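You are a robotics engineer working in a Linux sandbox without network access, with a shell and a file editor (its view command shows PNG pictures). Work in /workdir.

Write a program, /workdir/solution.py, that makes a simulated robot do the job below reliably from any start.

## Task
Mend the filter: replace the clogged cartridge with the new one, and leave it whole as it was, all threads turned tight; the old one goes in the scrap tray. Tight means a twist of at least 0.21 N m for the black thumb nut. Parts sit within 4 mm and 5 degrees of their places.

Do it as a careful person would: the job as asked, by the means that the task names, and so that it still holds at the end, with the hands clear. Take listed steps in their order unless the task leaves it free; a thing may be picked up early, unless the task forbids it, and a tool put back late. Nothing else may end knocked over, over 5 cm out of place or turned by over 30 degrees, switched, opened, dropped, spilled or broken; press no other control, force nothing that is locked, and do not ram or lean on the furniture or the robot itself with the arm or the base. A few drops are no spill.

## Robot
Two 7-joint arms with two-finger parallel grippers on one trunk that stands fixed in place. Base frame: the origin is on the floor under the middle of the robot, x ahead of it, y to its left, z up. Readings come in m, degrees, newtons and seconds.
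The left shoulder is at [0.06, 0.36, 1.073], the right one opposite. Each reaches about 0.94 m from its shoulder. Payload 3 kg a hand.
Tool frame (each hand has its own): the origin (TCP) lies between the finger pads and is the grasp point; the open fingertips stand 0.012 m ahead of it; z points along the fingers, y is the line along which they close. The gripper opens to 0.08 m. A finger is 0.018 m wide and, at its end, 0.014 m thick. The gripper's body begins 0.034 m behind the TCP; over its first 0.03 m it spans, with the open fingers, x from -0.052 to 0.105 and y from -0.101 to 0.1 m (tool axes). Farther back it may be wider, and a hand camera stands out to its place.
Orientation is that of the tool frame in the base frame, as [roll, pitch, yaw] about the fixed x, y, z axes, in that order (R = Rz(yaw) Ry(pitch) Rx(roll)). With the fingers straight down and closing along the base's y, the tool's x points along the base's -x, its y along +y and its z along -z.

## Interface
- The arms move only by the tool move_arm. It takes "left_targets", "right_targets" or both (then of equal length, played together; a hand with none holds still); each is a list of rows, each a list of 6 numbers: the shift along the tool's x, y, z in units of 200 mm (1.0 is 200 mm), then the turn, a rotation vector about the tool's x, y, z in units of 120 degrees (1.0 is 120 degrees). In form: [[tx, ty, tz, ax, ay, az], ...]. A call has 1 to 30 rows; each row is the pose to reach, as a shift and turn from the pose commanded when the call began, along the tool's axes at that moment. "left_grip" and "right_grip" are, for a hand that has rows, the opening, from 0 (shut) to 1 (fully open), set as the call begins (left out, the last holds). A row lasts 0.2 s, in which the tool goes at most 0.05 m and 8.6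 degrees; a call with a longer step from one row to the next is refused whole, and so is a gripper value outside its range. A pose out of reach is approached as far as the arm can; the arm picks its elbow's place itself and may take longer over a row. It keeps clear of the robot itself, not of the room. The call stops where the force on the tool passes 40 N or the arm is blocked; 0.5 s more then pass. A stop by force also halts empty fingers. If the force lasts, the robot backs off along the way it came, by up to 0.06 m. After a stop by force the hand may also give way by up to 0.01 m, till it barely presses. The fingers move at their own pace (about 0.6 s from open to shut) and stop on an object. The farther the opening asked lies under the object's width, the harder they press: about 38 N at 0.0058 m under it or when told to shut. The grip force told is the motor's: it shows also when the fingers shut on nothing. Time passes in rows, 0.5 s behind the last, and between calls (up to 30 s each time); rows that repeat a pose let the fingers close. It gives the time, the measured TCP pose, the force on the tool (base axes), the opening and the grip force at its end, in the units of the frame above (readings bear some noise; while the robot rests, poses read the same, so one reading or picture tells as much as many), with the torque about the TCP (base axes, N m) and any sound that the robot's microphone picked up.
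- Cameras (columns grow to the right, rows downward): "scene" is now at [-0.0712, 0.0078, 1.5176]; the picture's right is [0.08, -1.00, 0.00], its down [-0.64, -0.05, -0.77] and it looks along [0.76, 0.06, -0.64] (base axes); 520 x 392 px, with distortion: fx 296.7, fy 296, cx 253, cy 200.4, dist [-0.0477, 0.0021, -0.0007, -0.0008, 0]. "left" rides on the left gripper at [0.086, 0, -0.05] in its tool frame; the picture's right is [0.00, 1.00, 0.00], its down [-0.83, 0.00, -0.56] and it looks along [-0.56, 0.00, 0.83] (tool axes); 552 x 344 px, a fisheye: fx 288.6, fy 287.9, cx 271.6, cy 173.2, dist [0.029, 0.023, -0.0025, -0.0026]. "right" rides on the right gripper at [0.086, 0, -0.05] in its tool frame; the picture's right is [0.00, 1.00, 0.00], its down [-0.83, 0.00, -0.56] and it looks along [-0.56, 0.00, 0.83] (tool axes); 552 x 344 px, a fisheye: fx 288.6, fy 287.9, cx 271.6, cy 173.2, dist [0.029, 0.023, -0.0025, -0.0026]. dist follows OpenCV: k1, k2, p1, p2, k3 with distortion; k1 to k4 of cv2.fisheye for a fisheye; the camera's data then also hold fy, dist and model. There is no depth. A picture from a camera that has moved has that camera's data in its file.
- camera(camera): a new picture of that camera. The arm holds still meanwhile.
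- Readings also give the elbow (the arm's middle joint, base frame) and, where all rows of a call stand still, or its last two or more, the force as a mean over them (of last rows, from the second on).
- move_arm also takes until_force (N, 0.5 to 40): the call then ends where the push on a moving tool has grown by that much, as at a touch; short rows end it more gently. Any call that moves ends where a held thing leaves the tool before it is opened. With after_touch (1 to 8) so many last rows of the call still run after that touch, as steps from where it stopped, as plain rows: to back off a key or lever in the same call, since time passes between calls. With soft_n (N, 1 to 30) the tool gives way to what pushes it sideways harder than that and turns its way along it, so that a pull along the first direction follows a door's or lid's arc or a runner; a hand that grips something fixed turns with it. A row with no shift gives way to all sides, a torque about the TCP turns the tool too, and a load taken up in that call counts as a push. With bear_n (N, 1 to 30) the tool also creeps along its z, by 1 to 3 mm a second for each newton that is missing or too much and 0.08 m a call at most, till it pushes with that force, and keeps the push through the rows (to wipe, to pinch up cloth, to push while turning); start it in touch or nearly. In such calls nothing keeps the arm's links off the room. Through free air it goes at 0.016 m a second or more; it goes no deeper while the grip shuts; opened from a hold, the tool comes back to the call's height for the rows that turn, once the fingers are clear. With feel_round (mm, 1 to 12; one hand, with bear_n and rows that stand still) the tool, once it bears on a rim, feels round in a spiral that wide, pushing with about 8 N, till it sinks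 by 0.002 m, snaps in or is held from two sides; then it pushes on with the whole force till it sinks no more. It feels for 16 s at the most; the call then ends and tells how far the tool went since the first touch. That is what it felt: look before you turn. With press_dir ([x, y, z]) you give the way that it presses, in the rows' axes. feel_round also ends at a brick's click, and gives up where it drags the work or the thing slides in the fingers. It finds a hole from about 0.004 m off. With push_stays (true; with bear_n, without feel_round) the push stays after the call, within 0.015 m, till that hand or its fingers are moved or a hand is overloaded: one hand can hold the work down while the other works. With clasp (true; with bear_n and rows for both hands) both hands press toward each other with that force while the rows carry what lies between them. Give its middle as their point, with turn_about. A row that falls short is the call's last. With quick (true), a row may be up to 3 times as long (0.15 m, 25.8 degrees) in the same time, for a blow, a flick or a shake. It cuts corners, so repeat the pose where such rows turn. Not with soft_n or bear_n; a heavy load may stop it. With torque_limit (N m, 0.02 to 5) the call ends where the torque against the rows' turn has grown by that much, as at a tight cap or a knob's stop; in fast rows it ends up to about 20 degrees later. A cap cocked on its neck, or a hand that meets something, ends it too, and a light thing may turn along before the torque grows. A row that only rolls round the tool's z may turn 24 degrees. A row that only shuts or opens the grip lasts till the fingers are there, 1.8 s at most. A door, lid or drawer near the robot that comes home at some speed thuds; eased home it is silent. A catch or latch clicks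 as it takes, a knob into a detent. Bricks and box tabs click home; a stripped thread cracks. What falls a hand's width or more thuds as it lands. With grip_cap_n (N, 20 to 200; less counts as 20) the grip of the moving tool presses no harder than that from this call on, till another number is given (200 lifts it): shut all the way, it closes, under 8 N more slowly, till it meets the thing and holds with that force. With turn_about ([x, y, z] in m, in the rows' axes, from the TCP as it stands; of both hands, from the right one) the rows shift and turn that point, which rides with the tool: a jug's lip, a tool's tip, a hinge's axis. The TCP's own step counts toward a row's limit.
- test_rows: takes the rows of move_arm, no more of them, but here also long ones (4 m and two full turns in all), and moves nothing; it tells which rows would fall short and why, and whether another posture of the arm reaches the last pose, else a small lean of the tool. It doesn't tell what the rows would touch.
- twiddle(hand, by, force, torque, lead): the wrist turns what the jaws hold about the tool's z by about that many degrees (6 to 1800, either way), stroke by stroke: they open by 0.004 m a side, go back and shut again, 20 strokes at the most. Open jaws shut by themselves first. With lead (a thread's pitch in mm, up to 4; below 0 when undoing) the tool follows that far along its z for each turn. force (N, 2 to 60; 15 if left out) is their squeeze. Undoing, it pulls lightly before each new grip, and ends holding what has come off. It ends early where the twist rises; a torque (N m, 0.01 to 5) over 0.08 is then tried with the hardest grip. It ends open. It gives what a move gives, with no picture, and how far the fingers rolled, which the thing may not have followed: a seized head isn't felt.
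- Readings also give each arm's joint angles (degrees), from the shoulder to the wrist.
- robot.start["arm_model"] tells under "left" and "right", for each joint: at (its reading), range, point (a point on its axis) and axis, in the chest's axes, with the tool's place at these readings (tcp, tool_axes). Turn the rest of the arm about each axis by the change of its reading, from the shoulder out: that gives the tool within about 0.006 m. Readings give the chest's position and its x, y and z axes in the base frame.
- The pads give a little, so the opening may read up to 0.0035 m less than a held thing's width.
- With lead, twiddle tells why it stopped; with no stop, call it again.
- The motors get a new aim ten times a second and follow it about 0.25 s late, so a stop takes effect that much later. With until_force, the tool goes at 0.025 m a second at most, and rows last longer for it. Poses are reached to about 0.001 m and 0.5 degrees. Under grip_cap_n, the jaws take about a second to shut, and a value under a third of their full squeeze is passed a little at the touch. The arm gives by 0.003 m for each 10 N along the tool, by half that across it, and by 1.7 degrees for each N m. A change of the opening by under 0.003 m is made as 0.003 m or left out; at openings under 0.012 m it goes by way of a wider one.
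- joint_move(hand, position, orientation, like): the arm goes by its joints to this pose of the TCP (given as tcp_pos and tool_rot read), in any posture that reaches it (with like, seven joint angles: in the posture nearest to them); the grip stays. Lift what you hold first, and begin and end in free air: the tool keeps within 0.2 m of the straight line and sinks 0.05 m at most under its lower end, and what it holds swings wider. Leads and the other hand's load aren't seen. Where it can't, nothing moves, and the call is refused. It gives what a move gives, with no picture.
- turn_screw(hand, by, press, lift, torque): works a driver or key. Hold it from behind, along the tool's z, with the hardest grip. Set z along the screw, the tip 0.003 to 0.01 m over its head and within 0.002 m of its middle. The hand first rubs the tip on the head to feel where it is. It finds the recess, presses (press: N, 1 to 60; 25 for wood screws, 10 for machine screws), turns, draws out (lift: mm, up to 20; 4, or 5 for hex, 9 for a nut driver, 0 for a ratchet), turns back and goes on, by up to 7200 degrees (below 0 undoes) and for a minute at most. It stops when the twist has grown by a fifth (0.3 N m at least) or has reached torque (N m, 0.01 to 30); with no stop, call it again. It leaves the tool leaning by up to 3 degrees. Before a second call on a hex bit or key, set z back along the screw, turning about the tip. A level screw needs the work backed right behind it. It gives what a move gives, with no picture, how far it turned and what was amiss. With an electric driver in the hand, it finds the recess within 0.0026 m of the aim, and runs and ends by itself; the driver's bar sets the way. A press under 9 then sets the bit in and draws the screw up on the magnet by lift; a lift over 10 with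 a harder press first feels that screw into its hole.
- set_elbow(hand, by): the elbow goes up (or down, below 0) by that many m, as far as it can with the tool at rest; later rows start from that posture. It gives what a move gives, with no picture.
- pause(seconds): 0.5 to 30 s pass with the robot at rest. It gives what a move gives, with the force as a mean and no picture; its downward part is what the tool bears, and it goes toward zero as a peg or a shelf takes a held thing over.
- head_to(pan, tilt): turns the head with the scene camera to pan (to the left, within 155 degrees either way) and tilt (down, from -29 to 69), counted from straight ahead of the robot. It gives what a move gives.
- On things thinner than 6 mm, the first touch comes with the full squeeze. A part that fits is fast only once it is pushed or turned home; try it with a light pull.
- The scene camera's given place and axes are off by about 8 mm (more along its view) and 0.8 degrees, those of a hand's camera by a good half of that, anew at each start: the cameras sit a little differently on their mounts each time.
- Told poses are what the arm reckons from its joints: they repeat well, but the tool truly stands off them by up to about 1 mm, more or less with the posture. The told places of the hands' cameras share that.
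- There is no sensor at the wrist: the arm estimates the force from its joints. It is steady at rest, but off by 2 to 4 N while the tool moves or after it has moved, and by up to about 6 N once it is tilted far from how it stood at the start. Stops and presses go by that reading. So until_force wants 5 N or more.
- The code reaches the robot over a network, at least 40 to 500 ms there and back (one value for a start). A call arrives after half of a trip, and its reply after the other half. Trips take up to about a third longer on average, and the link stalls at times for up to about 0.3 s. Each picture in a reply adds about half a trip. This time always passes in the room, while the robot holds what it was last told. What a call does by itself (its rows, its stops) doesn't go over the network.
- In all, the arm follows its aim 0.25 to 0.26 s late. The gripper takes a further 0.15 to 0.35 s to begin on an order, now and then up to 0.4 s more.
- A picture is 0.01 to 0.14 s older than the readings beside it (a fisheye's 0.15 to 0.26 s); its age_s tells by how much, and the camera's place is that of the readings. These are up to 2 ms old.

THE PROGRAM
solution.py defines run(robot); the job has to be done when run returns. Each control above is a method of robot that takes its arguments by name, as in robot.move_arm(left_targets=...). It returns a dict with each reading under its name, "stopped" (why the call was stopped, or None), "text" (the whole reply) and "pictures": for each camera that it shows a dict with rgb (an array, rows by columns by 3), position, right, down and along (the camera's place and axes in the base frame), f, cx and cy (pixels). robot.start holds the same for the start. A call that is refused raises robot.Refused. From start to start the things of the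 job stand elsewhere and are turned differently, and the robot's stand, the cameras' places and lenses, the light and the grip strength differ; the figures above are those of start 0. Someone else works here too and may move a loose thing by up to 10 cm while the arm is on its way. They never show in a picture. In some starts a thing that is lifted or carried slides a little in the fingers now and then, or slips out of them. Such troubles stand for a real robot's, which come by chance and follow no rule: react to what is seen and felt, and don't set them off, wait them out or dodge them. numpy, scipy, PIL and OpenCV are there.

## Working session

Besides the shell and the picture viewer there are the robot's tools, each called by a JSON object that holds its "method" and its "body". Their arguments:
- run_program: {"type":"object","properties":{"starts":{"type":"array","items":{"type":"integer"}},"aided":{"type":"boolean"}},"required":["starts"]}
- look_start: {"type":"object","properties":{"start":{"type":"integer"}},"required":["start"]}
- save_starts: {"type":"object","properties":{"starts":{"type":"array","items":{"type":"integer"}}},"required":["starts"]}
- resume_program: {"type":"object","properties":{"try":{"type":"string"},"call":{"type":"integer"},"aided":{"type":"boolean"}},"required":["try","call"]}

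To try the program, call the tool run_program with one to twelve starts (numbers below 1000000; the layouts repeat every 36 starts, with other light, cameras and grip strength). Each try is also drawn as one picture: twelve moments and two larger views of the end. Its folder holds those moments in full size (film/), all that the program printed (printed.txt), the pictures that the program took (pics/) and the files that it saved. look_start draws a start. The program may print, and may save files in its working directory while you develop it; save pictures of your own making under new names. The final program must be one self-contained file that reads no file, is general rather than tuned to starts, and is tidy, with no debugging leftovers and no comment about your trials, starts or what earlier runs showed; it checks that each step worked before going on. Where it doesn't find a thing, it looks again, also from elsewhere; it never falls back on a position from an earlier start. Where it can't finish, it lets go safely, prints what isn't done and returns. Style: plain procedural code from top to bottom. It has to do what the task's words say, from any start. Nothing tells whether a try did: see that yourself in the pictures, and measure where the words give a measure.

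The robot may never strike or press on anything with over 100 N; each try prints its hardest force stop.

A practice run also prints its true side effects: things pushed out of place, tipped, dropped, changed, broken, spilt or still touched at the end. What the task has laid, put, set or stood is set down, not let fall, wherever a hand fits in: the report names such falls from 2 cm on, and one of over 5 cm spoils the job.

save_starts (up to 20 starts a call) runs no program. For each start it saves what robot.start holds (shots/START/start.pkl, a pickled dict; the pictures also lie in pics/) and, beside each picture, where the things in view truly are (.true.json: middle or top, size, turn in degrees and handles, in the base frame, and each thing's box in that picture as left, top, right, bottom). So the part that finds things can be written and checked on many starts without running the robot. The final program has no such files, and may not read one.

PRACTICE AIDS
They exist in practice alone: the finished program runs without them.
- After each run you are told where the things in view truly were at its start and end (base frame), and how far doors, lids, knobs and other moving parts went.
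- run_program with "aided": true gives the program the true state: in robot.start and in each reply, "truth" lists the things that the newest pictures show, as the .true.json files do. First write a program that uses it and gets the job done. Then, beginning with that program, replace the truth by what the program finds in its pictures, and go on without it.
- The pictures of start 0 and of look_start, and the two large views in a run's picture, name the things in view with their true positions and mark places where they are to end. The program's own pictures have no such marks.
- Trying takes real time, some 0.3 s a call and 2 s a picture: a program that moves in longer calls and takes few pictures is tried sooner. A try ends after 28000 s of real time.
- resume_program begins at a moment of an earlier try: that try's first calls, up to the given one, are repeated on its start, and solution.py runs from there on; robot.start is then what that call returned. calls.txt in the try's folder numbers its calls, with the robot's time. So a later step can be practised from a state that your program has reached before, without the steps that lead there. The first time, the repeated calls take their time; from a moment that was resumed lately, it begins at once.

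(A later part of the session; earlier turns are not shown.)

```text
nut on t 337.7 [0.7165, -0.0498, 1.0119] [223.    0.3] F [-1.6, -0.3, -1.9] gap 0.0309 38.4 q [  -6   44   46   75  -31   73 -183] W [ 0.65 -0.11  1.22] E [ 0.33 -0.33  1.26] stopped in row 1 (right hand): the force on the tool changed by as much as was asked; the commanded pose now lies on the row's line, as far along as the tool got
     [('black thumb nut', [0.715, -0.05, 1.009], 51.0, 0)]
turn 288 t 341.4 [0.7158, -0.0501, 1.0115] [-64.1   0.3] F [-2.5, 3.0, -0.6] gap 0.0309 37.4 q [26 35 -1 77  1 68 89] W [ 0.64 -0.09  1.22] E [ 0.28 -0.25  1.28] 
[-0.28, -0.34, 0.01]
     [('black thumb nut', [0.716, -0.051, 1.006], 124.0, 0)]
!! 346.9 ['stopped in row 4 (right hand): the torque grew by the amount asked; the commanded pose is now the measured one']
turn 572 t 346.9 [0.7167, -0.0501, 1.0115] [2.037e+02 2.000e-01] F [-3.7, 2.4, 0.4] gap 0.0309 37.4 q [  -3   42   41   75  -28   72 -165] W [ 0.65 -0.11  1.22] E [ 0.32 -0.32  1.26] stopped in row 4 (right hand): the torque grew by the amount asked; the commanded pose is now the measured one
[-0.25, -0.45, -0.12]
!! 390.6 ['fingers rolled: 720.0', 'strokes: 5']
 t 390.6 [0.7159, -0.0502, 1.0085] [23.1 -0.8] F [-2.8, -0.4, -0.8] gap 0.0482 0.2 q [18 35  9 78 -6 67  5] W [ 0.64 -0.09  1.21] E [ 0.29 -0.27  1.28] 
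, tilt: [-5.5, 29.6]
fingers rolled: 720.0
strokes: 5
     [('black thumb nut', [0.716, -0.05, 0.998], 106.0, 0), ('water filter base', [0.716, -0.05, 0.925], -90.0, 0)]
!! 444.9 ['fingers rolled: 720.0', 'strokes: 6']
 t 444.9 [0.7162, -0.0506, 1.0067] [22.8 -0.7] F [-2.2, 0.1, -1.2] gap 0.048 0.1 q [19 35  9 78 -4 67  5] W [ 0.64 -0.1   1.21] E [ 0.29 -0.27  1.28] 
, tilt: [-5.5, 29.6]
fingers rolled: 720.0
strokes: 6
     [('black thumb nut', [0.716, -0.05, 0.996], 104.0, 0), ('water filter base', [0.716, -0.05, 0.925], -90.0, 0)]
     [('new cartridge', [0.716, -0.05, 0.9], 170.0, 0), ('clear filter housing', [0.717, -0.05, 0.929], -91.0, 0), ('black thumb nut', [0.716, -0.05, 0.996], 104.0, 0), ('clogged cartridge', [0.75, 0.165, 0.88], -69.0, 0), ('water filter base', [0.716, -0.05, 0.925], -90.0, 0)]

start 5: the program ran to its end; ended at 452 s after 225 calls; force stops 0; side effects: none; picture: runs/008_start5/film.png
truly, at the start (base frame, m): new cartridge middle [0.72, -0.171, 0.876], turned -47.0 degrees; black carbon block middle [0.716, 0.05, 0.946], turned -90.0 degrees; blue sealing disc middle [0.716, 0.05, 0.972], turned -90.0 degrees; clear filter housing middle [0.716, 0.05, 0.929], turned -90.0 degrees; black thumb nut middle [0.716, 0.05, 0.993], turned -90.0 degrees; clogged cartridge middle [0.716, 0.05, 0.9], turned -90.0 degrees; filter scrap top [0.751, 0.265, 0.854], turned -90.0 degrees; scrap tray middle [0.751, 0.265, 0.863], turned -90.0 degrees
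truly, at the end (base frame, m): new cartridge middle [0.716, 0.051, 0.9], turned -25.0 degrees; black carbon block middle [0.715, 0.051, 0.946], turned -89.0 degrees; blue sealing disc middle [0.716, 0.051, 0.972], turned -89.0 degrees; clear filter housing middle [0.716, 0.05, 0.929], turned -90.0 degrees; black thumb nut middle [0.716, 0.05, 0.993], turned 18.0 degrees; clogged cartridge middle [0.752, 0.265, 0.88], turned -74.0 degrees; filter scrap top [0.751, 0.265, 0.854], turned -90.0 degrees; water filter base middle [0.716, 0.05, 0.925], turned -90.0 degrees; water filter leaflet middle [0.921, 0.074, 0.983], turned -93.0 degrees; scrap tray middle [0.751, 0.265, 0.863], turned -90.0 degrees; water bottle with pump middle [0.798, -0.42, 1.09], turned -90.0 degrees; top beach drawer middle [0.729, 0.1, 0.704], slid to 0.0 (shut 0.0, open 0.29); water bottle pump middle [0.836, -0.42, 1.365], slid to -0.0 (shut 0.0, open 0.022); top table linen drawer middle [0.729, -0.4, 0.704], slid to 0.0 (shut 0.0, open 0.29)
truly, parts that move: top table linen drawer slides from 0 (shut) to 290 (open) mm: 0 at the start, 0 to 0 on the way, 0 at the end; top beach drawer slides from 0 (shut) to 290 (open) mm: 0 at the start, 0 to 0 on the way, 0 at the end; second beach drawer slides from 0 (shut) to 290 (open) mm: 0 at the start, 0 to 0 on the way, 0 at the end; second table linen drawer slides from 0 (shut) to 290 (open) mm: 0 at the start, 0 to 0 on the way, 0 at the end; water bottle pump slides from 0 (shut) to 22 (open) mm: -0 at the start, -0 to -0 on the way, -0 at the end
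.716, 0.05, 1.001], 44.0, 0)]
turn 296 t 335.4 [0.7166, 0.0503, 1.0055] [-2.221e+02  2.000e-01] F [0.3, 0.0, -1.0] gap 0.0312 43.8 q [  -9   47   51   75  -36   74 -180] W [0.65 0.11 1.21] E [0.33 0.34 1.25] 
[-0.13, -0.12, 0.2]
     [('black thumb nut', [0.716, 0.05, 1.0], 108.0, 0)]
turn 581 t 345.3 [0.7162, 0.0506, 1.0049] [-2.231e+02  1.000e-01] F [-0.7, -1.1, -0.6] gap 0.0304 43.9 q [ -10   48   53   75  -38   75 -180] W [0.65 0.11 1.21] E [0.33 0.34 1.25] 
[-0.17, -0.18, 0.1]
turn 866 t 355.0 [0.7166, 0.0503, 1.0039] [-2.229e+02  1.000e-01] F [-1.1, 0.0, 1.0] gap 0.0312 43.5 q [  -9   48   52   75  -37   75 -180] W [0.65 0.11 1.21] E [0.33 0.34 1.25] 
[-0.04, -0.18, 0.15]
turn 1151 t 363.2 [0.7163, 0.0504, 1.0028] [-2.234e+02  2.000e-01] F [0.1, 0.9, -0.9] gap 0.0304 44.3 q [  -9   47   52   75  -37   74 -180] W [0.65 0.11 1.21] E [0.33 0.34 1.25] 
[0.04, 0.08, 0.1]
!! 369.8 ['stopped in row 5 (left hand): the torque grew by the amount asked; the commanded pose is now the measured one']
turn 1436 t 369.8 [0.7162, 0.0504, 1.003] [-15.1  -0.2] F [0.1, -0.1, -1.3] gap 0.0312 43.2 q [ 10  37  21  77 -13  68  17] W [0.64 0.1  1.21] E [0.3  0.29 1.28] stopped in row 5 (left hand): the torque grew by the amount asked; the commanded pose is now the measured one
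[-0.14, -0.24, 0.23]
!! 413.0 ['fingers rolled: 720.0', 'strokes: 5']
 t 413.0 [0.7167, 0.0501, 1.0001] [-195.6   -0.4] F [0.1, 0.0, -0.1] gap 0.0486 0.1 q [  -1   42   38   76  -26   71 -158] W [0.65 0.11 1.21] E [0.32 0.32 1.26] 
, tilt: [6.2, 38.4]
fingers rolled: 720.0
strokes: 5
     [('black thumb nut', [0.716, 0.05, 0.994], -106.0, 0), ('water filter base', [0.716, 0.05, 0.925], -90.0, 0)]
!! 449.9 ['fingers rolled: 224.0', 'strokes: 4', 'stopped: the twist at the wrist rose to the torque asked for']
 t 449.9 [0.7164, 0.0502, 0.9991] [-86.1  -0.5] F [-0.2, 0.3, 1.3] gap 0.0486 0.1 q [ 12  37  19  77 -12  67 -55] W [0.64 0.1  1.21] E [0.3  0.28 1.28] the twist at the wrist rose to the torque asked for
, tilt: [6.2, 38.4]
fingers rolled: 224.0
strokes: 4
stopped: the twist at the wrist rose to the torque asked for
     [('black thumb nut', [0.716, 0.05, 0.993], 18.0, 0), ('water filter base', [0.716, 0.05, 0.925], -90.0, 0)]
     [('new cartridge', [0.716, 0.051, 0.9], -25.0, 0), ('clear filter housing', [0.716, 0.05, 0.929], -90.0, 0), ('black thumb nut', [0.716, 0.05, 0.993], 18.0, 0), ('clogged cartridge', [0.752, 0.265, 0.88], -74.0, 0), ('water filter base', [0.716, 0.05, 0.925], -90.0, 0)]

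start 6: the program ran to its end; ended at 454 s after 229 calls; force stops 0; side effects: none; picture: runs/008_start6/film.png
truly, at the start (base frame, m): new cartridge middle [0.688, -0.082, 0.876], turned -48.0 degrees; black carbon block middle [0.766, 0.05, 0.946], turned -90.0 degrees; blue sealing disc middle [0.766, 0.05, 0.972], turned -90.0 degrees; clear filter housing middle [0.766, 0.05, 0.929], turned -90.0 degrees; black thumb nut middle [0.766, 0.05, 0.993], turned -90.0 degrees; clogged cartridge middle [0.766, 0.05, 0.9], turned -90.0 degrees; filter scrap top [0.801, 0.265, 0.854], turned -90.0 degrees; scrap tray middle [0.801, 0.265, 0.863], turned -90.0 degrees
truly, at the end (base frame, m): new cartridge middle [0.766, 0.05, 0.9], turned -29.0 degrees; black carbon block middle [0.766, 0.049, 0.946], turned -88.0 degrees; blue sealing disc middle [0.767, 0.05, 0.972], turned -88.0 degrees; clear filter housing middle [0.766, 0.051, 0.929], turned -90.0 degrees; black thumb nut middle [0.766, 0.05, 0.993], turned 39.0 degrees; clogged cartridge middle [0.801, 0.265, 0.88], turned -76.0 degrees; filter scrap top [0.801, 0.265, 0.854], turned -90.0 degrees; water filter base middle [0.766, 0.05, 0.925], turned -90.0 degrees; water filter leaflet middle [0.981, 0.1, 0.983], turned -90.0 degrees; scrap tray middle [0.801, 0.265, 0.863], turned -90.0 degrees; top beach drawer middle [0.779, 0.1, 0.704], slid to 0.0 (shut 0.0, open 0.29); water bottle with pump middle [0.848, -0.42, 1.09], turned -90.0 degrees; water bottle pump middle [0.886, -0.42, 1.365], slid to -0.0 (shut 0.0, open 0.022)
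truly, parts that move: top beach drawer slides from 0 (shut) to 290 (open) mm: 0 at the start, 0 to 0 on the way, 0 at the end; second beach drawer slides from 0 (shut) to 290 (open) mm: 0 at the start, 0 to 0 on the way, 0 at the end; top table linen drawer slides from 0 (shut) to 290 (open) mm: 0 at the start, 0 to 0 on the way, 0 at the end; water bottle pump slides from 0 (shut) to 22 (open) mm: -0 at the start, -0 to -0 on the way, -0 at the end
ce on the tool changed by as much as was asked; the commanded pose now lies on the row's line, as far along as the tool got
     [('black thumb nut', [0.766, 0.05, 1.001], 66.0, 0)]
turn 297 t 358.1 [0.7665, 0.0501, 1.0057] [-219.1   -0.3] F [0.5, 0.2, 0.6] gap 0.0304 40.0 q [   2   56   43   53  -35   82 -183] W [0.7  0.1  1.21] E [0.35 0.29 1.2 ] 
[0.11, -0.26, -0.18]
     [('black thumb nut', [0.766, 0.05, 1.0], 128.0, 0)]
turn 585 t 366.3 [0.7665, 0.0496, 1.0048] [-220.3    0. ] F [3.0, 0.8, -0.8] gap 0.031 39.9 q [   2   56   43   54  -35   81 -184] W [0.69 0.1  1.21] E [0.35 0.29 1.2 ] 
[0.03, -0.16, -0.07]
turn 875 t 377.0 [0.7662, 0.0501, 1.0039] [-220.4   -0.3] F [0.0, -1.7, 0.9] gap 0.0304 39.8 q [   2   56   43   54  -35   82 -184] W [0.7  0.1  1.21] E [0.35 0.29 1.2 ] 
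[0.25, -0.13, -0.03]
turn 1164 t 385.9 [0.7662, 0.0501, 1.0032] [-220.    -0.3] F [-1.9, -2.9, 1.3] gap 0.031 39.5 q [   3   55   42   54  -34   82 -184] W [0.7  0.1  1.21] E [0.35 0.29 1.2 ] 
[0.26, -0.08, -0.09]
turn 1453 t 393.9 [0.766, 0.0502, 1.0019] [-2.198e+02 -2.000e-01] F [-2.1, -1.9, 1.1] gap 0.031 39.5 q [   3   55   42   54  -34   81 -184] W [0.69 0.1  1.21] E [0.35 0.29 1.2 ] 
[0.28, -0.14, 0.04]
!! 401.3 ['stopped in row 8 (left hand): the torque grew by the amount asked; the commanded pose is now the measured one']
turn 1742 t 401.3 [0.7661, 0.0504, 1.0013] [-72.5   0.4] F [-0.8, 1.1, 1.5] gap 0.0304 39.9 q [ 11  51  24  55 -19  78 -42] W [0.69 0.09 1.21] E [0.34 0.27 1.21] stopped in row 8 (left hand): the torque grew by the amount asked; the commanded pose is now the measured one
[-0.01, 0.05, -0.01]
     [('black thumb nut', [0.766, 0.05, 0.995], -88.0, 0)]
!! 451.4 ['fingers rolled: 564.0', 'strokes: 6', 'stopped: the twist at the wrist rose to the torque asked for']
 t 451.4 [0.766, 0.0501, 0.9982] [-64.3   0.6] F [-1.8, -0.7, 1.0] gap 0.0477 0.1 q [ 17  49  12  55 -10  76 -37] W [0.69 0.09 1.21] E [0.33 0.26 1.22] the twist at the wrist rose to the torque asked for
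, tilt: [7.9, 38.0]
fingers rolled: 564.0
strokes: 6
stopped: the twist at the wrist rose to the torque asked for
     [('black thumb nut', [0.766, 0.05, 0.993], 39.0, 0), ('water filter base', [0.766, 0.05, 0.925], -90.0, 0)]
     [('new cartridge', [0.766, 0.05, 0.9], -29.0, 0), ('clear filter housing', [0.766, 0.051, 0.929], -90.0, 0), ('black thumb nut', [0.766, 0.05, 0.993], 39.0, 0), ('clogged cartridge', [0.801, 0.265, 0.88], -76.0, 0), ('water filter base', [0.766, 0.05, 0.925], -90.0, 0)]

start 8: the program ran to its end; ended at 458 s after 230 calls; force stops 1, the hardest at 40 N; side effects: none; picture: runs/008_start8/film.png
truly, at the start (base frame, m): new cartridge middle [0.66, -0.197, 0.876], turned 24.0 degrees; black carbon block middle [0.716, -0.05, 0.946], turned -90.0 degrees; blue sealing disc middle [0.716, -0.05, 0.972], turned -90.0 degrees; clear filter housing middle [0.716, -0.05, 0.929], turned -90.0 degrees; black thumb nut middle [0.716, -0.05, 0.993], turned -90.0 degrees; clogged cartridge middle [0.716, -0.05, 0.9], turned -90.0 degrees; filter scrap top [0.751, 0.165, 0.854], turned -90.0 degrees; scrap tray middle [0.751, 0.165, 0.863], turned -90.0 degrees
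truly, at the end (base frame, m): new cartridge middle [0.716, -0.049, 0.9], turned 39.0 degrees; black carbon block middle [0.715, -0.05, 0.946], turned -92.0 degrees; blue sealing disc middle [0.716, -0.049, 0.972], turned -91.0 degrees; clear filter housing middle [0.715, -0.051, 0.929], turned -90.0 degrees; black thumb nut middle [0.716, -0.05, 0.993], turned 15.0 degrees; clogged cartridge middle [0.751, 0.165, 0.88], turned -68.0 degrees; filter scrap top [0.751, 0.165, 0.854], turned -90.0 degrees; water filter base middle [0.716, -0.05, 0.925], turned -90.0 degrees; water filter leaflet middle [0.921, -0.104, 0.983], turned -94.0 degrees; scrap tray middle [0.751, 0.165, 0.863], turned -90.0 degrees; top beach drawer middle [0.729, 0.0, 0.704], slid to 0.0 (shut 0.0, open 0.29)
truly, parts that move: top beach drawer slides from 0 (shut) to 290 (open) mm: 0 at the start, 0 to 0 on the way, 0 at the end; second beach drawer slides from 0 (shut) to 290 (open) mm: 0 at the start, 0 to 0 on the way, 0 at the end; top table linen drawer slides from 0 (shut) to 290 (open) mm: 0 at the start, 0 to 0 on the way, 0 at the end
 115.0, 0)]
!! 372.7 ['stops so far: 1, the hardest at 40 N']
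!! 376.7 ['stops so far: 1, the hardest at 40 N']
turn 573 t 376.7 [0.7161, -0.0498, 1.0047] [-66.    0.1] F [-0.5, -2.4, -0.1] gap 0.0304 41.0 q [27 36 -2 77  2 67 90] W [ 0.64 -0.09  1.21] E [ 0.29 -0.25  1.28] 
[0.15, 0.16, -0.13]
!! 380.7 ['stops so far: 1, the hardest at 40 N']
!! 384.9 ['stops so far: 1, the hardest at 40 N']
turn 858 t 384.9 [0.7159, -0.0497, 1.0036] [-66.1   0. ] F [1.7, -0.5, -1.4] gap 0.0312 41.1 q [27 36 -3 77  2 67 90] W [ 0.64 -0.09  1.21] E [ 0.28 -0.25  1.28] 
[-0.05, 0.23, -0.21]
!! 388.9 ['stops so far: 1, the hardest at 40 N']
!! 393.0 ['stops so far: 1, the hardest at 40 N']
turn 1144 t 393.0 [0.7159, -0.0497, 1.0029] [-66.4   0.1] F [-4.2, -0.4, -0.9] gap 0.0304 41.1 q [28 36 -3 77  2 67 91] W [ 0.64 -0.09  1.21] E [ 0.28 -0.25  1.28] 
[-0.08, 0.0, -0.16]
!! 397.0 ['stops so far: 1, the hardest at 40 N']
!! 402.2 ['stops so far: 1, the hardest at 40 N']
turn 1429 t 402.2 [0.7161, -0.05, 1.0019] [-65.6   0. ] F [-0.9, -1.0, -1.2] gap 0.0312 41.3 q [28 36 -3 77  2 67 90] W [ 0.64 -0.09  1.21] E [ 0.28 -0.25  1.28] 
[0.25, 0.07, -0.15]
!! 406.0 ['stops so far: 1, the hardest at 40 N']
!! 410.0 ['stops so far: 1, the hardest at 40 N']
turn 1714 t 410.0 [0.7161, -0.0501, 1.0007] [-65.9  -0.1] F [0.0, -0.3, -0.6] gap 0.0304 41.1 q [28 36 -4 77  2 67 90] W [ 0.64 -0.09  1.21] E [ 0.28 -0.25  1.28] 
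[-0.01, 0.08, -0.04]
     [('black thumb nut', [0.716, -0.05, 0.995], 129.0, 0)]
!! 414.8 ['stops so far: 1, the hardest at 40 N']
!! 455.2 ['stops so far: 1, the hardest at 40 N', 'fingers rolled: 484.0', 'strokes: 5', 'stopped: the twist at the wrist rose to the torque asked for']
 t 455.2 [0.716, -0.05, 0.9991] [89.2 -0.2] F [1.2, -0.7, -0.8] gap 0.0486 0.0 q [ 11  37  20  77 -13  68 -57] W [ 0.64 -0.1   1.21] E [ 0.3  -0.28  1.28] the twist at the wrist rose to the torque asked for
, tilt: [-3.6, 37.7]
stops so far: 1, the hardest at 40 N
fingers rolled: 484.0
strokes: 5
stopped: the twist at the wrist rose to the torque asked for
     [('black thumb nut', [0.716, -0.05, 0.993], 15.0, 0), ('water filter base', [0.716, -0.05, 0.925], -90.0, 0)]
!! 457.0 ['stops so far: 1, the hardest at 40 N']
     [('new cartridge', [0.716, -0.049, 0.9], 39.0, 0), ('clear filter housing', [0.715, -0.051, 0.929], -90.0, 0), ('black thumb nut', [0.716, -0.05, 0.993], 15.0, 0), ('clogged cartridge', [0.751, 0.165, 0.88], -68.0, 0), ('water filter base', [0.716, -0.05, 0.925], -90.0, 0)]

start 10: the program ran to its end; ended at 464 s after 235 calls; force stops 8, the hardest at 40 N; side effects: none; picture: runs/008_start10/film.png
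truly, at the start (base frame, m): new cartridge middle [0.76, -0.213, 0.876], turned -60.0 degrees; black carbon block middle [0.716, -0.05, 0.946], turned -90.0 degrees; clear filter housing middle [0.716, -0.05, 0.929], turned -90.0 degrees; black thumb nut middle [0.716, -0.05, 0.993], turned -90.0 degrees; clogged cartridge middle [0.716, -0.05, 0.9], turned -90.0 degrees; filter scrap top [0.751, 0.165, 0.854], turned -90.0 degrees; scrap tray middle [0.751, 0.165, 0.863], turned -90.0 degrees
truly, at the end (base frame, m): new cartridge middle [0.717, -0.05, 0.9], turned -45.0 degrees; black carbon block middle [0.717, -0.05, 0.946], turned -91.0 degrees; blue sealing disc middle [0.717, -0.05, 0.972], turned -91.0 degrees; clear filter housing middle [0.717, -0.051, 0.929], turned -89.0 degrees; black thumb nut middle [0.716, -0.05, 0.995], turned -88.0 degrees; clogged cartridge middle [0.751, 0.164, 0.88], turned -68.0 degrees; filter scrap top [0.751, 0.165, 0.854], turned -90.0 degrees; water filter base middle [0.716, -0.05, 0.925], turned -90.0 degrees; water filter leaflet middle [0.929, -0.045, 0.983], turned -87.0 degrees; scrap tray middle [0.751, 0.165, 0.863], turned -90.0 degrees; top beach drawer middle [0.729, 0.0, 0.704], slid to 0.0 (shut 0.0, open 0.29)
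truly, parts that move: top beach drawer slides from 0 (shut) to 290 (open) mm: 0 at the start, 0 to 0 on the way, 0 at the end; second beach drawer slides from 0 (shut) to 290 (open) mm: 0 at the start, 0 to 0 on the way, 0 at the end; top table linen drawer slides from 0 (shut) to 290 (open) mm: 0 at the start, 0 to 0 on the way, 0 at the end
o far: 8, the hardest at 40 N']
!! 347.9 ['stops so far: 8, the hardest at 40 N']
!! 348.7 ['stops so far: 8, the hardest at 40 N']
!! 349.6 ['stops so far: 8, the hardest at 40 N']
!! 350.5 ['stops so far: 8, the hardest at 40 N']
     [('black thumb nut', [0.716, -0.05, 1.012], 45.0, 0)]
!! 352.1 ['stops so far: 8, the hardest at 40 N']
nut on t 352.1 [0.7164, -0.0499, 1.0076] [ 2.236e+02 -1.000e-01] F [0.5, -0.2, 1.1] gap 0.0312 38.9 q [  -5   44   45   75  -31   73 -183] W [ 0.65 -0.11  1.22] E [ 0.33 -0.33  1.26] stopped in row 1 (right hand): the force on the tool changed by as much as was asked; the commanded pose now lies on the row's line, as far along as the tool got
     [('black thumb nut', [0.716, -0.05, 1.001], 45.0, 0)]
!! 355.1 ['stops so far: 8, the hardest at 40 N', 'stopped in row 9 (right hand): the torque grew by the amount asked; the commanded pose is now the measured one']
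turn 288 t 355.1 [0.716, -0.0512, 1.007] [91.3 -0.1] F [0.7, -0.1, 1.4] gap 0.0312 39.2 q [  8  38  24  77 -15  69 -58] W [ 0.64 -0.1   1.21] E [ 0.3  -0.29  1.28] stopped in row 9 (right hand): the torque grew by the amount asked; the commanded pose is now the measured one
[0.22, -0.01, 0.15]
     [('black thumb nut', [0.716, -0.05, 1.0], -87.0, 0)]
!! 408.3 ['stops so far: 8, the hardest at 40 N', 'fingers rolled: 720.0', 'strokes: 6']
 t 408.3 [0.7158, -0.0502, 1.0037] [89.7  0. ] F [0.2, -0.6, 1.5] gap 0.0484 0.0 q [ 11  37  20  77 -13  68 -58] W [ 0.64 -0.1   1.21] E [ 0.3  -0.28  1.28] 
, tilt: [2.8, 38.5]
stops so far: 8, the hardest at 40 N
fingers rolled: 720.0
strokes: 6
     [('black thumb nut', [0.716, -0.05, 0.998], -89.0, 0), ('water filter base', [0.716, -0.05, 0.925], -90.0, 0)]
!! 462.4 ['stops so far: 8, the hardest at 40 N', 'fingers rolled: 720.0', 'strokes: 6']
 t 462.4 [0.7158, -0.0505, 1.0006] [89.1 -0.7] F [-0.3, -1.6, 0.5] gap 0.0484 0.0 q [ 11  36  19  79 -12  66 -58] W [ 0.64 -0.1   1.21] E [ 0.3  -0.29  1.28] 
, tilt: [2.8, 38.5]
stops so far: 8, the hardest at 40 N
fingers rolled: 720.0
strokes: 6
     [('black thumb nut', [0.716, -0.05, 0.995], -88.0, 0), ('water filter base', [0.716, -0.05, 0.925], -90.0, 0)]
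!! 464.2 ['stops so far: 8, the hardest at 40 N']
     [('new cartridge', [0.717, -0.05, 0.9], -45.0, 0), ('clear filter housing', [0.717, -0.051, 0.929], -89.0, 0), ('black thumb nut', [0.716, -0.05, 0.995], -88.0, 0), ('clogged cartridge', [0.751, 0.164, 0.88], -68.0, 0), ('water filter base', [0.716, -0.05, 0.925], -90.0, 0)]

start 11: the program ran to its end; ended at 455 s after 247 calls; force stops 0; side effects: none; picture: runs/008_start11/film.png
truly, at the start (base frame, m): new cartridge middle [0.665, -0.085, 0.876], turned 138.0 degrees; black carbon block middle [0.716, 0.1, 0.946], turned -90.0 degrees; blue sealing disc middle [0.716, 0.1, 0.972], turned -90.0 degrees; clear filter housing middle [0.716, 0.1, 0.929], turned -90.0 degrees; black thumb nut middle [0.716, 0.1, 0.993], turned -90.0 degrees; clogged cartridge middle [0.716, 0.1, 0.9], turned -90.0 degrees; filter scrap top [0.751, 0.315, 0.854], turned -90.0 degrees; water bottle with pump middle [0.798, -0.37, 1.09], turned -90.0 degrees; scrap tray middle [0.751, 0.315, 0.863], turned -90.0 degrees
truly, at the end (base frame, m): new cartridge middle [0.716, 0.1, 0.9], turned 170.0 degrees; black carbon block middle [0.716, 0.1, 0.946], turned -87.0 degrees; blue sealing disc middle [0.716, 0.101, 0.972], turned -87.0 degrees; clear filter housing middle [0.716, 0.101, 0.929], turned -91.0 degrees; black thumb nut middle [0.716, 0.1, 0.993], turned 9.0 degrees; clogged cartridge middle [0.752, 0.314, 0.88], turned -74.0 degrees; filter scrap top [0.751, 0.315, 0.854], turned -90.0 degrees; water filter base middle [0.716, 0.1, 0.925], turned -90.0 degrees; water filter leaflet middle [0.923, 0.101, 0.983], turned -87.0 degrees; scrap tray middle [0.751, 0.315, 0.863], turned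 -90.0 degrees; water bottle with pump middle [0.798, -0.37, 1.09], turned -90.0 degrees; top beach drawer middle [0.729, 0.15, 0.704], slid to 0.0 (shut 0.0, open 0.29); water bottle pump middle [0.836, -0.37, 1.365], slid to -0.0 (shut 0.0, open 0.022); top table linen drawer middle [0.729, -0.35, 0.704], slid to 0.0 (shut 0.0, open 0.29)
truly, parts that move: top table linen drawer slides from 0 (shut) to 290 (open) mm: 0 at the start, 0 to 0 on the way, 0 at the end; top beach drawer slides from 0 (shut) to 290 (open) mm: 0 at the start, 0 to 0 on the way, 0 at the end; second beach drawer slides from 0 (shut) to 290 (open) mm: 0 at the start, 0 to 0 on the way, 0 at the end; water bottle pump slides from 0 (shut) to 22 (open) mm: -0 at the start, -0 to -0 on the way, -0 at the end
on the tool changed by as much as was asked; the commanded pose now lies on the row's line, as far along as the tool got
     [('black thumb nut', [0.716, 0.1, 1.001], 32.0, 0)]
turn 296 t 357.6 [0.7169, 0.0995, 1.0069] [-2.177e+02  1.000e-01] F [6.7, -1.4, -2.4] gap 0.0304 42.0 q [ -15   42   50   82  -33   71 -179] W [0.65 0.16 1.21] E [0.32 0.36 1.27] 
[-0.15, 0.24, 0.0]
     [('black thumb nut', [0.716, 0.1, 1.0], 97.0, 0)]
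turn 581 t 365.9 [0.7158, 0.1003, 1.006] [-2.186e+02 -1.000e-01] F [1.9, -0.7, -0.6] gap 0.0312 42.2 q [ -14   42   49   82  -32   71 -180] W [0.65 0.15 1.21] E [0.32 0.36 1.27] 
[-0.03, 0.33, 0.03]
turn 865 t 374.1 [0.7161, 0.1002, 1.0051] [-2.177e+02 -1.000e-01] F [0.7, 0.0, 0.7] gap 0.0304 41.2 q [ -14   42   50   82  -32   71 -179] W [0.65 0.16 1.21] E [0.32 0.36 1.27] 
[-0.2, 0.11, -0.07]
turn 1150 t 384.3 [0.7155, 0.1002, 1.0038] [-218.3    0. ] F [1.6, -0.3, -0.6] gap 0.0312 42.0 q [ -15   42   50   82  -33   71 -179] W [0.65 0.16 1.21] E [0.32 0.36 1.27] 
[-0.09, 0.14, 0.09]
turn 1434 t 393.6 [0.7161, 0.1002, 1.0029] [-218.4    0. ] F [0.3, -0.5, -0.3] gap 0.0304 42.2 q [ -14   42   49   82  -32   70 -180] W [0.65 0.15 1.21] E [0.32 0.36 1.27] 
[-0.07, 0.08, -0.09]
!! 401.0 ['stopped in row 7 (left hand): the torque grew by the amount asked; the commanded pose is now the measured one']
turn 1718 t 401.0 [0.7164, 0.0997, 1.0027] [-47.7   0. ] F [0.3, 0.1, 0.0] gap 0.0312 42.2 q [  5  33  22  84 -13  66 -19] W [0.64 0.14 1.21] E [0.29 0.31 1.29] stopped in row 7 (left hand): the torque grew by the amount asked; the commanded pose is now the measured one
[-0.1, 0.07, 0.0]
     [('black thumb nut', [0.716, 0.1, 0.995], -76.0, 0)]
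!! 453.5 ['fingers rolled: 625.0', 'strokes: 6', 'stopped: the twist at the wrist rose to the torque asked for']
 t 453.5 [0.7164, 0.0999, 1.0007] [-96.3   0.4] F [0.6, -0.8, -0.1] gap 0.0486 0.1 q [  5  33  22  84 -13  66 -67] W [0.64 0.14 1.21] E [0.29 0.31 1.29] the twist at the wrist rose to the torque asked for
, tilt: [8.6, 39.0]
fingers rolled: 625.0
strokes: 6
stopped: the twist at the wrist rose to the torque asked for
     [('black thumb nut', [0.716, 0.1, 0.993], 9.0, 0), ('water filter base', [0.716, 0.1, 0.925], -90.0, 0)]
     [('new cartridge', [0.716, 0.1, 0.9], 170.0, 0), ('clear filter housing', [0.716, 0.101, 0.929], -91.0, 0), ('black thumb nut', [0.716, 0.1, 0.993], 9.0, 0), ('clogged cartridge', [0.752, 0.314, 0.88], -74.0, 0), ('water filter base', [0.716, 0.1, 0.925], -90.0, 0)]

start 12: the program ran to its end; ended at 279 s after 177 calls; force stops 5, the hardest at 40 N; side effects: none; picture: runs/008_start12/film.png
truly, at the start (base frame, m): new cartridge middle [0.717, -0.172, 0.876], turned -94.0 degrees; black carbon block middle [0.716, -0.05, 0.946], turned -90.0 degrees; blue sealing disc middle [0.716, -0.05, 0.972], turned -90.0 degrees; clear filter housing middle [0.716, -0.05, 0.929], turned -90.0 degrees; black thumb nut middle [0.716, -0.05, 0.993], turned -90.0 degrees; clogged cartridge middle [0.716, -0.05, 0.9], turned -90.0 degrees; filter scrap top [0.751, 0.165, 0.854], turned -90.0 degrees; water bottle with pump middle [0.798, -0.52, 1.09], turned -90.0 degrees; water filter base middle [0.716, -0.05, 0.925], turned -90.0 degrees; water filter leaflet middle [0.913, -0.079, 0.983], turned -90.0 degrees; scrap tray middle [0.751, 0.165, 0.863], turned -90.0 degrees
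truly, at the end (base frame, m): new cartridge middle [0.716, -0.049, 0.9], turned -79.0 degrees; black carbon block middle [0.715, -0.05, 0.946], turned -91.0 degrees; blue sealing disc middle [0.717, -0.05, 0.972], turned -91.0 degrees; clear filter housing middle [0.835, -0.349, 0.879], turned -102.0 degrees; black thumb nut middle [0.602, -0.11, 0.859], turned -179.0 degrees; clogged cartridge middle [0.751, 0.166, 0.88], turned -69.0 degrees; filter scrap top [0.751, 0.165, 0.854], turned -90.0 degrees; water bottle with pump middle [0.798, -0.52, 1.09], turned -90.0 degrees; water bottle pump middle [0.836, -0.52, 1.365], slid to -0.0 (shut 0.0, open 0.022); scrap tray middle [0.751, 0.165, 0.863], turned -90.0 degrees; water filter leaflet middle [0.913, -0.079, 0.983], turned -90.0 degrees; water filter base middle [0.716, -0.05, 0.925], turned -90.0 degrees
truly, parts that move: top beach drawer slides from 0 (shut) to 290 (open) mm: 0 at the start, 0 to 0 on the way, 0 at the end; second beach drawer slides from 0 (shut) to 290 (open) mm: 0 at the start, 0 to 0 on the way, 0 at the end; top table linen drawer slides from 0 (shut) to 290 (open) mm: 0 at the start, 0 to 0 on the way, 0 at the end; water bottle pump slides from 0 (shut) to 22 (open) mm: -0 at the start, -0 to -0 on the way, -0 at the end
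113   15  -52] W [0.48 0.2  1.19] E [0.15 0.3  1.38] 
     [('blue sealing disc', [0.627, 0.13, 1.021], -69.0, 0)]
!! 258.9 ['stops so far: 4, the hardest at 40 N']
!! 261.0 ['stops so far: 4, the hardest at 40 N']
!! 262.0 ['stops so far: 4, the hardest at 40 N']
!! 262.8 ['stops so far: 4, the hardest at 40 N']
!! 263.7 ['stops so far: 4, the hardest at 40 N']
!! 264.5 ['stops so far: 4, the hardest at 40 N']
on disc t 264.5 [0.7159, -0.0494, 1.0186] [-201.9   57. ] F [-1.2, 1.5, 0.3] gap 0.0396 37.9 q [ 64  44 -51  92 -78 -17 -74] W [0.6  0.09 1.15] E [0.23 0.16 1.27] 
     [('blue sealing disc', [0.717, -0.05, 1.009], -90.0, 0)]
!! 266.0 ['stops so far: 4, the hardest at 40 N']
 tip t 266.0 [0.7151, -0.0496, 1.0041] [-202.    57.3] F [-2.8, 1.4, -1.1] gap 0.0396 37.7 q [ 69  50 -59  94 -68 -22 -78] W [0.6  0.09 1.13] E [0.22 0.14 1.25] 
!! 268.1 ['stops so far: 4, the hardest at 40 N']
 seat t 268.1 [0.7153, -0.0501, 0.9813] [-201.9   57.3] F [-2.2, 2.8, 0.3] gap 0.0396 37.8 q [ 71  55 -62  95 -61 -26 -80] W [0.59 0.09 1.11] E [0.22 0.12 1.22] stopped in row 1 (left hand): the force on the tool changed by as much as was asked; the commanded pose now lies on the row's line, as far along as the tool got
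!! 269.3 ['stops so far: 4, the hardest at 40 N']
     [('blue sealing disc', [0.717, -0.05, 0.972], -91.0, 0), ('water filter base', [0.716, -0.05, 0.925], -90.0, 0)]
 released t 269.3 [0.7153, -0.0501, 0.9813] [-202.    56.8] F [-0.5, 2.6, 0.8] gap 0.0636 0.1 q [ 70  54 -61  94 -63 -25 -79] W [0.6  0.09 1.11] E [0.22 0.12 1.23] 
!! 270.8 ['stops so far: 4, the hardest at 40 N']
!! 274.2 ['stops so far: 4, the hardest at 40 N']
!! 276.5 ['stops so far: 5, the hardest at 40 N', 'stopped in row 7 (right hand): the force on the tool passed its limit at 40 N (the readings are from after the stop); the commanded pose is now the measured one']
over housing t 276.5 [0.7553, -0.3391, 1.0601] [180.9  56.9] F [-3.3, 1.9, -1.0] gap 0.08 0.0 q [  -3   20    0   98 -148   -6  -34] W [ 0.62 -0.39  1.24] E [ 0.25 -0.37  1.34] stopped in row 7 (right hand): the force on the tool passed its limit at 40 N (the readings are from after the stop); the commanded pose is now the measured one
     [('clear filter housing', [0.835, -0.349, 0.879], -102.0, 90)]
!! TIPPED {'name': 'clear filter housing', 'centre': [0.835, -0.349, 0.879], 'size': [0.058, 0.057, 0.11], 'yaw': -102.0, 'tilt': 90, 'foot_top_z': [0.845, 0.913]}
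!! 278.0 ['stops so far: 5, the hardest at 40 N']
stopped

start 14: the program ran to its end; ended at 148 s after 72 calls; force stops 0; side effects: filter disc is still touched; picture: runs/008_start14/film.png
truly, at the start (base frame, m): new cartridge middle [0.8, -0.192, 0.876], turned -136.0 degrees; black carbon block middle [0.766, 0.05, 0.946], turned -90.0 degrees; blue sealing disc middle [0.766, 0.05, 0.972], turned -90.0 degrees; clear filter housing middle [0.766, 0.05, 0.929], turned -90.0 degrees; black thumb nut middle [0.766, 0.05, 0.993], turned -90.0 degrees; clogged cartridge middle [0.766, 0.05, 0.9], turned -90.0 degrees; filter scrap top [0.801, 0.265, 0.854], turned -90.0 degrees; water bottle with pump middle [0.848, -0.42, 1.09], turned -90.0 degrees; water filter base middle [0.766, 0.05, 0.925], turned -90.0 degrees; water bottle pump middle [0.886, -0.42, 1.365], slid to -0.0 (shut 0.0, open 0.022); scrap tray middle [0.801, 0.265, 0.863], turned -90.0 degrees
truly, at the end (base frame, m): new cartridge middle [0.8, -0.192, 0.876], turned -136.0 degrees; black carbon block middle [0.766, 0.049, 0.946], turned -91.0 degrees; blue sealing disc middle [0.679, 0.245, 0.856], turned -62.0 degrees; clear filter housing middle [0.836, -0.067, 0.905], turned -103.0 degrees; black thumb nut middle [0.656, 0.15, 0.859], turned -9.0 degrees; clogged cartridge middle [0.766, 0.049, 0.9], turned -91.0 degrees; filter scrap top [0.801, 0.265, 0.854], turned -90.0 degrees; scrap tray middle [0.801, 0.265, 0.863], turned -90.0 degrees; water filter base middle [0.766, 0.05, 0.925], turned -90.0 degrees; top beach drawer middle [0.779, 0.1, 0.704], slid to 0.0 (shut 0.0, open 0.29); water filter leaflet middle [0.981, 0.032, 0.983], turned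 -89.0 degrees; water bottle with pump middle [0.848, -0.42, 1.09], turned -90.0 degrees; second beach drawer middle [0.779, 0.1, 0.519], slid to 0.0 (shut 0.0, open 0.29); water bottle pump middle [0.886, -0.42, 1.365], slid to -0.0 (shut 0.0, open 0.022)
truly, parts that move: water bottle pump slides from 0 (shut) to 22 (open) mm: -0 at the start, -0 to -0 on the way, -0 at the end; top beach drawer slides from 0 (shut) to 290 (open) mm: 0 at the start, 0 to 0 on the way, 0 at the end; second beach drawer slides from 0 (shut) to 290 (open) mm: 0 at the start, 0 to 0 on the way, 0 at the end; top table linen drawer slides from 0 (shut) to 290 (open) mm: 0 at the start, 0 to 0 on the way, 0 at the end
.8  57. ] F [-0.8, -0.5, 0.3] gap 0.0571 39.1 q [ 32  54 -29  76 -68 -19 -97] W [ 0.7  -0.21  1.05] E [ 0.33 -0.24  1.2 ] 
 down t 118.7 [0.8332, -0.0672, 0.9424] [200.8  57.1] F [-0.5, 0.4, 2.6] gap 0.0571 39.3 q [ 34  55 -32  77 -65 -20 -98] W [ 0.7  -0.21  1.04] E [ 0.33 -0.23  1.2 ] stopped in row 1 (right hand): the force on the tool changed by as much as was asked; the commanded pose now lies on the row's line, as far along as the tool got
     [('clear filter housing', [0.836, -0.066, 0.906], -103.0, 1)]
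 released t 122.1 [0.8331, -0.0671, 0.9424] [200.7  57. ] F [-0.6, 0.4, 3.1] gap 0.0799 0.1 q [ 34  55 -32  77 -65 -20 -98] W [ 0.7  -0.21  1.04] E [ 0.33 -0.23  1.2 ] 
over disc t 130.4 [0.7669, 0.0509, 1.06] [-193.5   57.2] F [-0.9, -1.5, -0.9] gap 0.0637 0.1 q [ 34  29 -20  96 -80  -3 -91] W [0.62 0.18 1.17] E [0.26 0.26 1.31] 
     [('blue sealing disc', [0.766, 0.049, 0.972], -91.0, 0)]
 at t 134.0 [0.7666, 0.0497, 0.9812] [-194.1   57.2] F [-0.2, -2.4, -0.2] gap 0.0637 0.1 q [  32   37  -16   86 -121   -2  -48] W [0.64 0.15 1.14] E [0.29 0.25 1.28] 
     [('blue sealing disc', [0.766, 0.049, 0.972], -91.0, 0)]
 gripped t 135.6 [0.7666, 0.0497, 0.9814] [-194.1   57.2] F [-0.6, -2.3, -0.7] gap 0.0398 40.8 q [  32   37  -16   86 -121   -2  -48] W [0.64 0.15 1.14] E [0.29 0.25 1.28] 
 lifted t 137.1 [0.7669, 0.0507, 1.0293] [-194.1   57.2] F [-0.5, -2.3, -1.4] gap 0.0396 40.4 q [ 43  36 -33  89 -97  -9 -67] W [0.64 0.17 1.17] E [0.27 0.23 1.29] 
     [('blue sealing disc', [0.766, 0.051, 1.019], -89.0, 1)]
     [('blue sealing disc', [0.674, 0.229, 1.019], -75.0, 0)]
!! 141.1 ['heard: thud', 'stopped in row 4 (left hand): the held thing left the tool; the commanded pose is now the measured one']
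 low t 141.1 [0.6759, 0.2297, 0.954] [-179.9   57.2] F [-1.0, -1.9, 0.8] gap 0.0 29.6 q [  24   17  -13  119 -149   14  -21] W [0.55 0.26 1.14] E [0.22 0.31 1.35] stopped in row 4 (left hand): the held thing left the tool; the commanded pose is now the measured one
 down t 145.4 [0.6761, 0.2301, 0.8762] [-179.8   57.1] F [-0.5, -1.2, -0.6] gap 0.0 30.2 q [  20   26   -8  119 -155   22  -13] W [0.55 0.25 1.06] E [0.26 0.3  1.32] stopped in row 3 (left hand): the force on the tool changed by as much as was asked; the commanded pose now lies on the row's line, as far along as the tool got
     [('blue sealing disc', [0.679, 0.245, 0.856], -62.0, 0)]
!! SLID disc [ 0.004   0.015  -0.0092] gap 0.0 [0.6763 0.2299 0.8763]
!! LOST disc [0.679 0.245 0.856]
stopped

start 16: the program ran to its end; ended at 426 s after 225 calls; force stops 0; side effects: none; picture: runs/008_start16/film.png
truly, at the start (base frame, m): new cartridge middle [0.652, -0.186, 0.876], turned -165.0 degrees; black carbon block middle [0.716, -0.05, 0.946], turned -90.0 degrees; blue sealing disc middle [0.716, -0.05, 0.972], turned -90.0 degrees; clear filter housing middle [0.716, -0.05, 0.929], turned -90.0 degrees; black thumb nut middle [0.716, -0.05, 0.993], turned -90.0 degrees; clogged cartridge middle [0.716, -0.05, 0.9], turned -90.0 degrees; filter scrap top [0.751, 0.165, 0.854], turned -90.0 degrees; scrap tray middle [0.751, 0.165, 0.863], turned -90.0 degrees
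truly, at the end (base frame, m): new cartridge middle [0.715, -0.05, 0.9], turned -150.0 degrees; black carbon block middle [0.716, -0.05, 0.946], turned -121.0 degrees; blue sealing disc middle [0.716, -0.05, 0.972], turned -94.0 degrees; clear filter housing middle [0.716, -0.05, 0.929], turned -90.0 degrees; black thumb nut middle [0.716, -0.05, 0.994], turned -102.0 degrees; clogged cartridge middle [0.751, 0.164, 0.88], turned -69.0 degrees; filter scrap top [0.751, 0.165, 0.854], turned -90.0 degrees; water filter base middle [0.716, -0.05, 0.925], turned -90.0 degrees; water filter leaflet middle [0.937, -0.047, 0.983], turned -89.0 degrees; scrap tray middle [0.751, 0.165, 0.863], turned -90.0 degrees; top beach drawer middle [0.729, 0.0, 0.704], slid to 0.0 (shut 0.0, open 0.29)
truly, parts that move: top beach drawer slides from 0 (shut) to 290 (open) mm: 0 at the start, 0 to 0 on the way, 0 at the end; second beach drawer slides from 0 (shut) to 290 (open) mm: 0 at the start, 0 to 0 on the way, 0 at the end; top table linen drawer slides from 0 (shut) to 290 (open) mm: 0 at the start, 0 to 0 on the way, 0 at the end
k thumb nut', [0.715, -0.05, 1.011], 44.0, 0)]
nut on t 304.2 [0.7167, -0.05, 1.0125] [223.2   0.4] F [0.0, -0.5, -0.4] gap 0.0313 36.9 q [  -6   44   46   75  -31   73 -183] W [ 0.65 -0.11  1.22] E [ 0.33 -0.33  1.26] stopped in row 1 (right hand): the force on the tool changed by as much as was asked; the commanded pose now lies on the row's line, as far along as the tool got
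     [('black thumb nut', [0.715, -0.05, 1.008], 44.0, 0)]
turn 288 t 307.8 [0.7158, -0.05, 1.0124] [-64.3   0.2] F [0.7, -1.1, -0.3] gap 0.0313 37.0 q [26 35 -1 76  1 68 89] W [ 0.64 -0.09  1.22] E [ 0.28 -0.25  1.28] 
[0.17, 0.09, 0.03]
     [('black thumb nut', [0.716, -0.051, 1.006], 117.0, 0)]
turn 573 t 315.4 [0.7161, -0.0504, 1.0111] [-65.7  -0. ] F [-0.2, -0.4, 0.2] gap 0.0302 36.4 q [27 35 -2 76  1 68 90] W [ 0.64 -0.09  1.22] E [ 0.28 -0.25  1.28] 
[0.07, 0.09, -0.02]
turn 857 t 322.9 [0.7162, -0.0505, 1.0098] [-65.3  -0.1] F [0.3, -0.4, 0.4] gap 0.0311 37.1 q [25 35  0 76  0 68 91] W [ 0.64 -0.09  1.22] E [ 0.29 -0.25  1.28] 
[0.03, 0.01, -0.12]
!! 328.1 ['stopped in row 2 (right hand): the torque grew by the amount asked; the commanded pose is now the measured one']
turn 1143 t 328.1 [0.7164, -0.0507, 1.0104] [213.   0.] F [-0.1, -0.4, 1.0] gap 0.0302 37.1 q [  -4   43   42   75  -29   73 -174] W [ 0.65 -0.11  1.22] E [ 0.32 -0.32  1.26] stopped in row 2 (right hand): the torque grew by the amount asked; the commanded pose is now the measured one
[0.03, 0.01, -0.04]
!! 371.0 ['fingers rolled: 720.0', 'strokes: 5']
 t 371.0 [0.7161, -0.0512, 1.0073] [32.6 -0.2] F [0.7, -0.9, 0.3] gap 0.0477 0.0 q [17 36 11 77 -6 68 -4] W [ 0.64 -0.09  1.21] E [ 0.29 -0.27  1.28] 
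, tilt: [-1.7, 38.0]
fingers rolled: 720.0
strokes: 5
     [('black thumb nut', [0.716, -0.05, 0.996], -102.0, 0), ('water filter base', [0.716, -0.05, 0.925], -90.0, 0)]
!! 424.5 ['fingers rolled: 720.0', 'strokes: 6']
 t 424.5 [0.7163, -0.0508, 1.0047] [32.8 -0.3] F [0.3, -0.3, 0.1] gap 0.0477 0.2 q [18 36 10 77 -5 68 -5] W [ 0.64 -0.1   1.21] E [ 0.29 -0.27  1.28] 
, tilt: [-1.7, 38.0]
fingers rolled: 720.0
strokes: 6
     [('black thumb nut', [0.716, -0.05, 0.994], -102.0, 0), ('water filter base', [0.716, -0.05, 0.925], -90.0, 0)]
     [('new cartridge', [0.715, -0.05, 0.9], -150.0, 0), ('clear filter housing', [0.716, -0.05, 0.929], -90.0, 0), ('black thumb nut', [0.716, -0.05, 0.994], -102.0, 0), ('clogged cartridge', [0.751, 0.164, 0.88], -69.0, 0), ('water filter base', [0.716, -0.05, 0.925], -90.0, 0)]

start 17: the program ran to its end; ended at 389 s after 227 calls; force stops 0; side effects: none; picture: runs/008_start17/film.png
truly, at the start (base frame, m): new cartridge middle [0.654, -0.213, 0.876], turned 47.0 degrees; black carbon block middle [0.716, -0.05, 0.946], turned -90.0 degrees; blue sealing disc middle [0.716, -0.05, 0.972], turned -90.0 degrees; clear filter housing middle [0.716, -0.05, 0.929], turned -90.0 degrees; black thumb nut middle [0.716, -0.05, 0.993], turned -90.0 degrees; clogged cartridge middle [0.716, -0.05, 0.9], turned -90.0 degrees; filter scrap top [0.751, 0.165, 0.854], turned -90.0 degrees; scrap tray middle [0.751, 0.165, 0.863], turned -90.0 degrees; water bottle with pump middle [0.798, -0.52, 1.09], turned -90.0 degrees
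truly, at the end (base frame, m): new cartridge middle [0.715, -0.049, 0.9], turned 62.0 degrees; black carbon block middle [0.716, -0.05, 0.946], turned -91.0 degrees; blue sealing disc middle [0.716, -0.05, 0.972], turned -90.0 degrees; clear filter housing middle [0.716, -0.049, 0.929], turned -90.0 degrees; black thumb nut middle [0.716, -0.05, 0.993], turned 17.0 degrees; clogged cartridge middle [0.751, 0.166, 0.88], turned -68.0 degrees; filter scrap top [0.751, 0.165, 0.854], turned -90.0 degrees; water filter base middle [0.716, -0.05, 0.925], turned -90.0 degrees; water filter leaflet middle [0.917, -0.066, 0.983], turned -88.0 degrees; scrap tray middle [0.751, 0.165, 0.863], turned -90.0 degrees; top beach drawer middle [0.729, 0.0, 0.704], slid to 0.0 (shut 0.0, open 0.29)
truly, parts that move: top beach drawer slides from 0 (shut) to 290 (open) mm: 0 at the start, 0 to 0 on the way, 0 at the end; second beach drawer slides from 0 (shut) to 290 (open) mm: 0 at the start, 0 to 0 on the way, 0 at the end; top table linen drawer slides from 0 (shut) to 290 (open) mm: 0 at the start, 0 to 0 on the way, 0 at the end
b nut', [0.714, -0.05, 1.012], 44.0, 1)]
nut on t 302.1 [0.7166, -0.0498, 1.0066] [2.233e+02 2.000e-01] F [-0.8, 1.0, -0.4] gap 0.0312 33.8 q [  -6   44   45   75  -31   73 -183] W [ 0.65 -0.11  1.21] E [ 0.33 -0.33  1.26] stopped in row 1 (right hand): the force on the tool changed by as much as was asked; the commanded pose now lies on the row's line, as far along as the tool got
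     [('black thumb nut', [0.716, -0.05, 1.001], 44.0, 0)]
turn 288 t 305.6 [0.7158, -0.0499, 1.0056] [-64.7  -0. ] F [-1.1, -2.4, 0.7] gap 0.0312 34.0 q [27 36 -2 77  1 68 89] W [ 0.64 -0.09  1.21] E [ 0.29 -0.25  1.28] 
[-0.04, -0.16, -0.02]
     [('black thumb nut', [0.716, -0.05, 1.0], 116.0, 0)]
turn 573 t 313.2 [0.7161, -0.0507, 1.0045] [-65.6  -0.1] F [-2.8, -3.9, 1.3] gap 0.0306 33.7 q [27 36 -3 77  2 68 90] W [ 0.64 -0.09  1.21] E [ 0.29 -0.25  1.28] 
[-0.15, -0.25, -0.07]
turn 859 t 321.1 [0.7161, -0.0505, 1.0037] [-65.8  -0.1] F [-0.9, -1.5, 1.0] gap 0.0312 34.3 q [29 36 -5 77  3 68 90] W [ 0.64 -0.09  1.21] E [ 0.28 -0.25  1.28] 
[0.05, -0.17, 0.14]
turn 1144 t 328.6 [0.7161, -0.0505, 1.0032] [-66.6  -0.1] F [-0.3, -3.4, -1.3] gap 0.0306 33.8 q [29 36 -5 77  3 68 90] W [ 0.64 -0.09  1.21] E [ 0.28 -0.25  1.28] 
[-0.24, 0.08, -0.1]
turn 1428 t 336.1 [0.7158, -0.0499, 1.0019] [-65.8   0. ] F [1.2, -1.0, -0.7] gap 0.0312 34.0 q [28 36 -4 77  3 68 90] W [ 0.64 -0.09  1.21] E [ 0.28 -0.25  1.28] 
[0.02, -0.08, -0.04]
turn 1713 t 343.4 [0.7159, -0.0501, 1.0008] [-65.5   0. ] F [-1.4, 0.1, -1.8] gap 0.0306 34.2 q [28 36 -4 77  3 67 89] W [ 0.64 -0.09  1.21] E [ 0.28 -0.25  1.28] 
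[-0.23, -0.24, 0.14]
     [('black thumb nut', [0.716, -0.05, 0.995], 129.0, 0)]
!! 387.4 ['fingers rolled: 484.0', 'strokes: 5', 'stopped: the twist at the wrist rose to the torque asked for']
 t 387.4 [0.716, -0.05, 0.9994] [91.9 -0.4] F [-0.6, 0.7, -1.0] gap 0.0486 0.0 q [ 10  37  20  77 -13  68 -60] W [ 0.64 -0.1   1.21] E [ 0.3  -0.29  1.28] the twist at the wrist rose to the torque asked for
, tilt: [-0.4, 38.1]
fingers rolled: 484.0
strokes: 5
stopped: the twist at the wrist rose to the torque asked for
     [('black thumb nut', [0.716, -0.05, 0.993], 17.0, 0), ('water filter base', [0.716, -0.05, 0.925], -90.0, 0)]
     [('new cartridge', [0.715, -0.049, 0.9], 62.0, 0), ('clear filter housing', [0.716, -0.049, 0.929], -90.0, 0), ('black thumb nut', [0.716, -0.05, 0.993], 17.0, 0), ('clogged cartridge', [0.751, 0.166, 0.88], -68.0, 0), ('water filter base', [0.716, -0.05, 0.925], -90.0, 0)]
```

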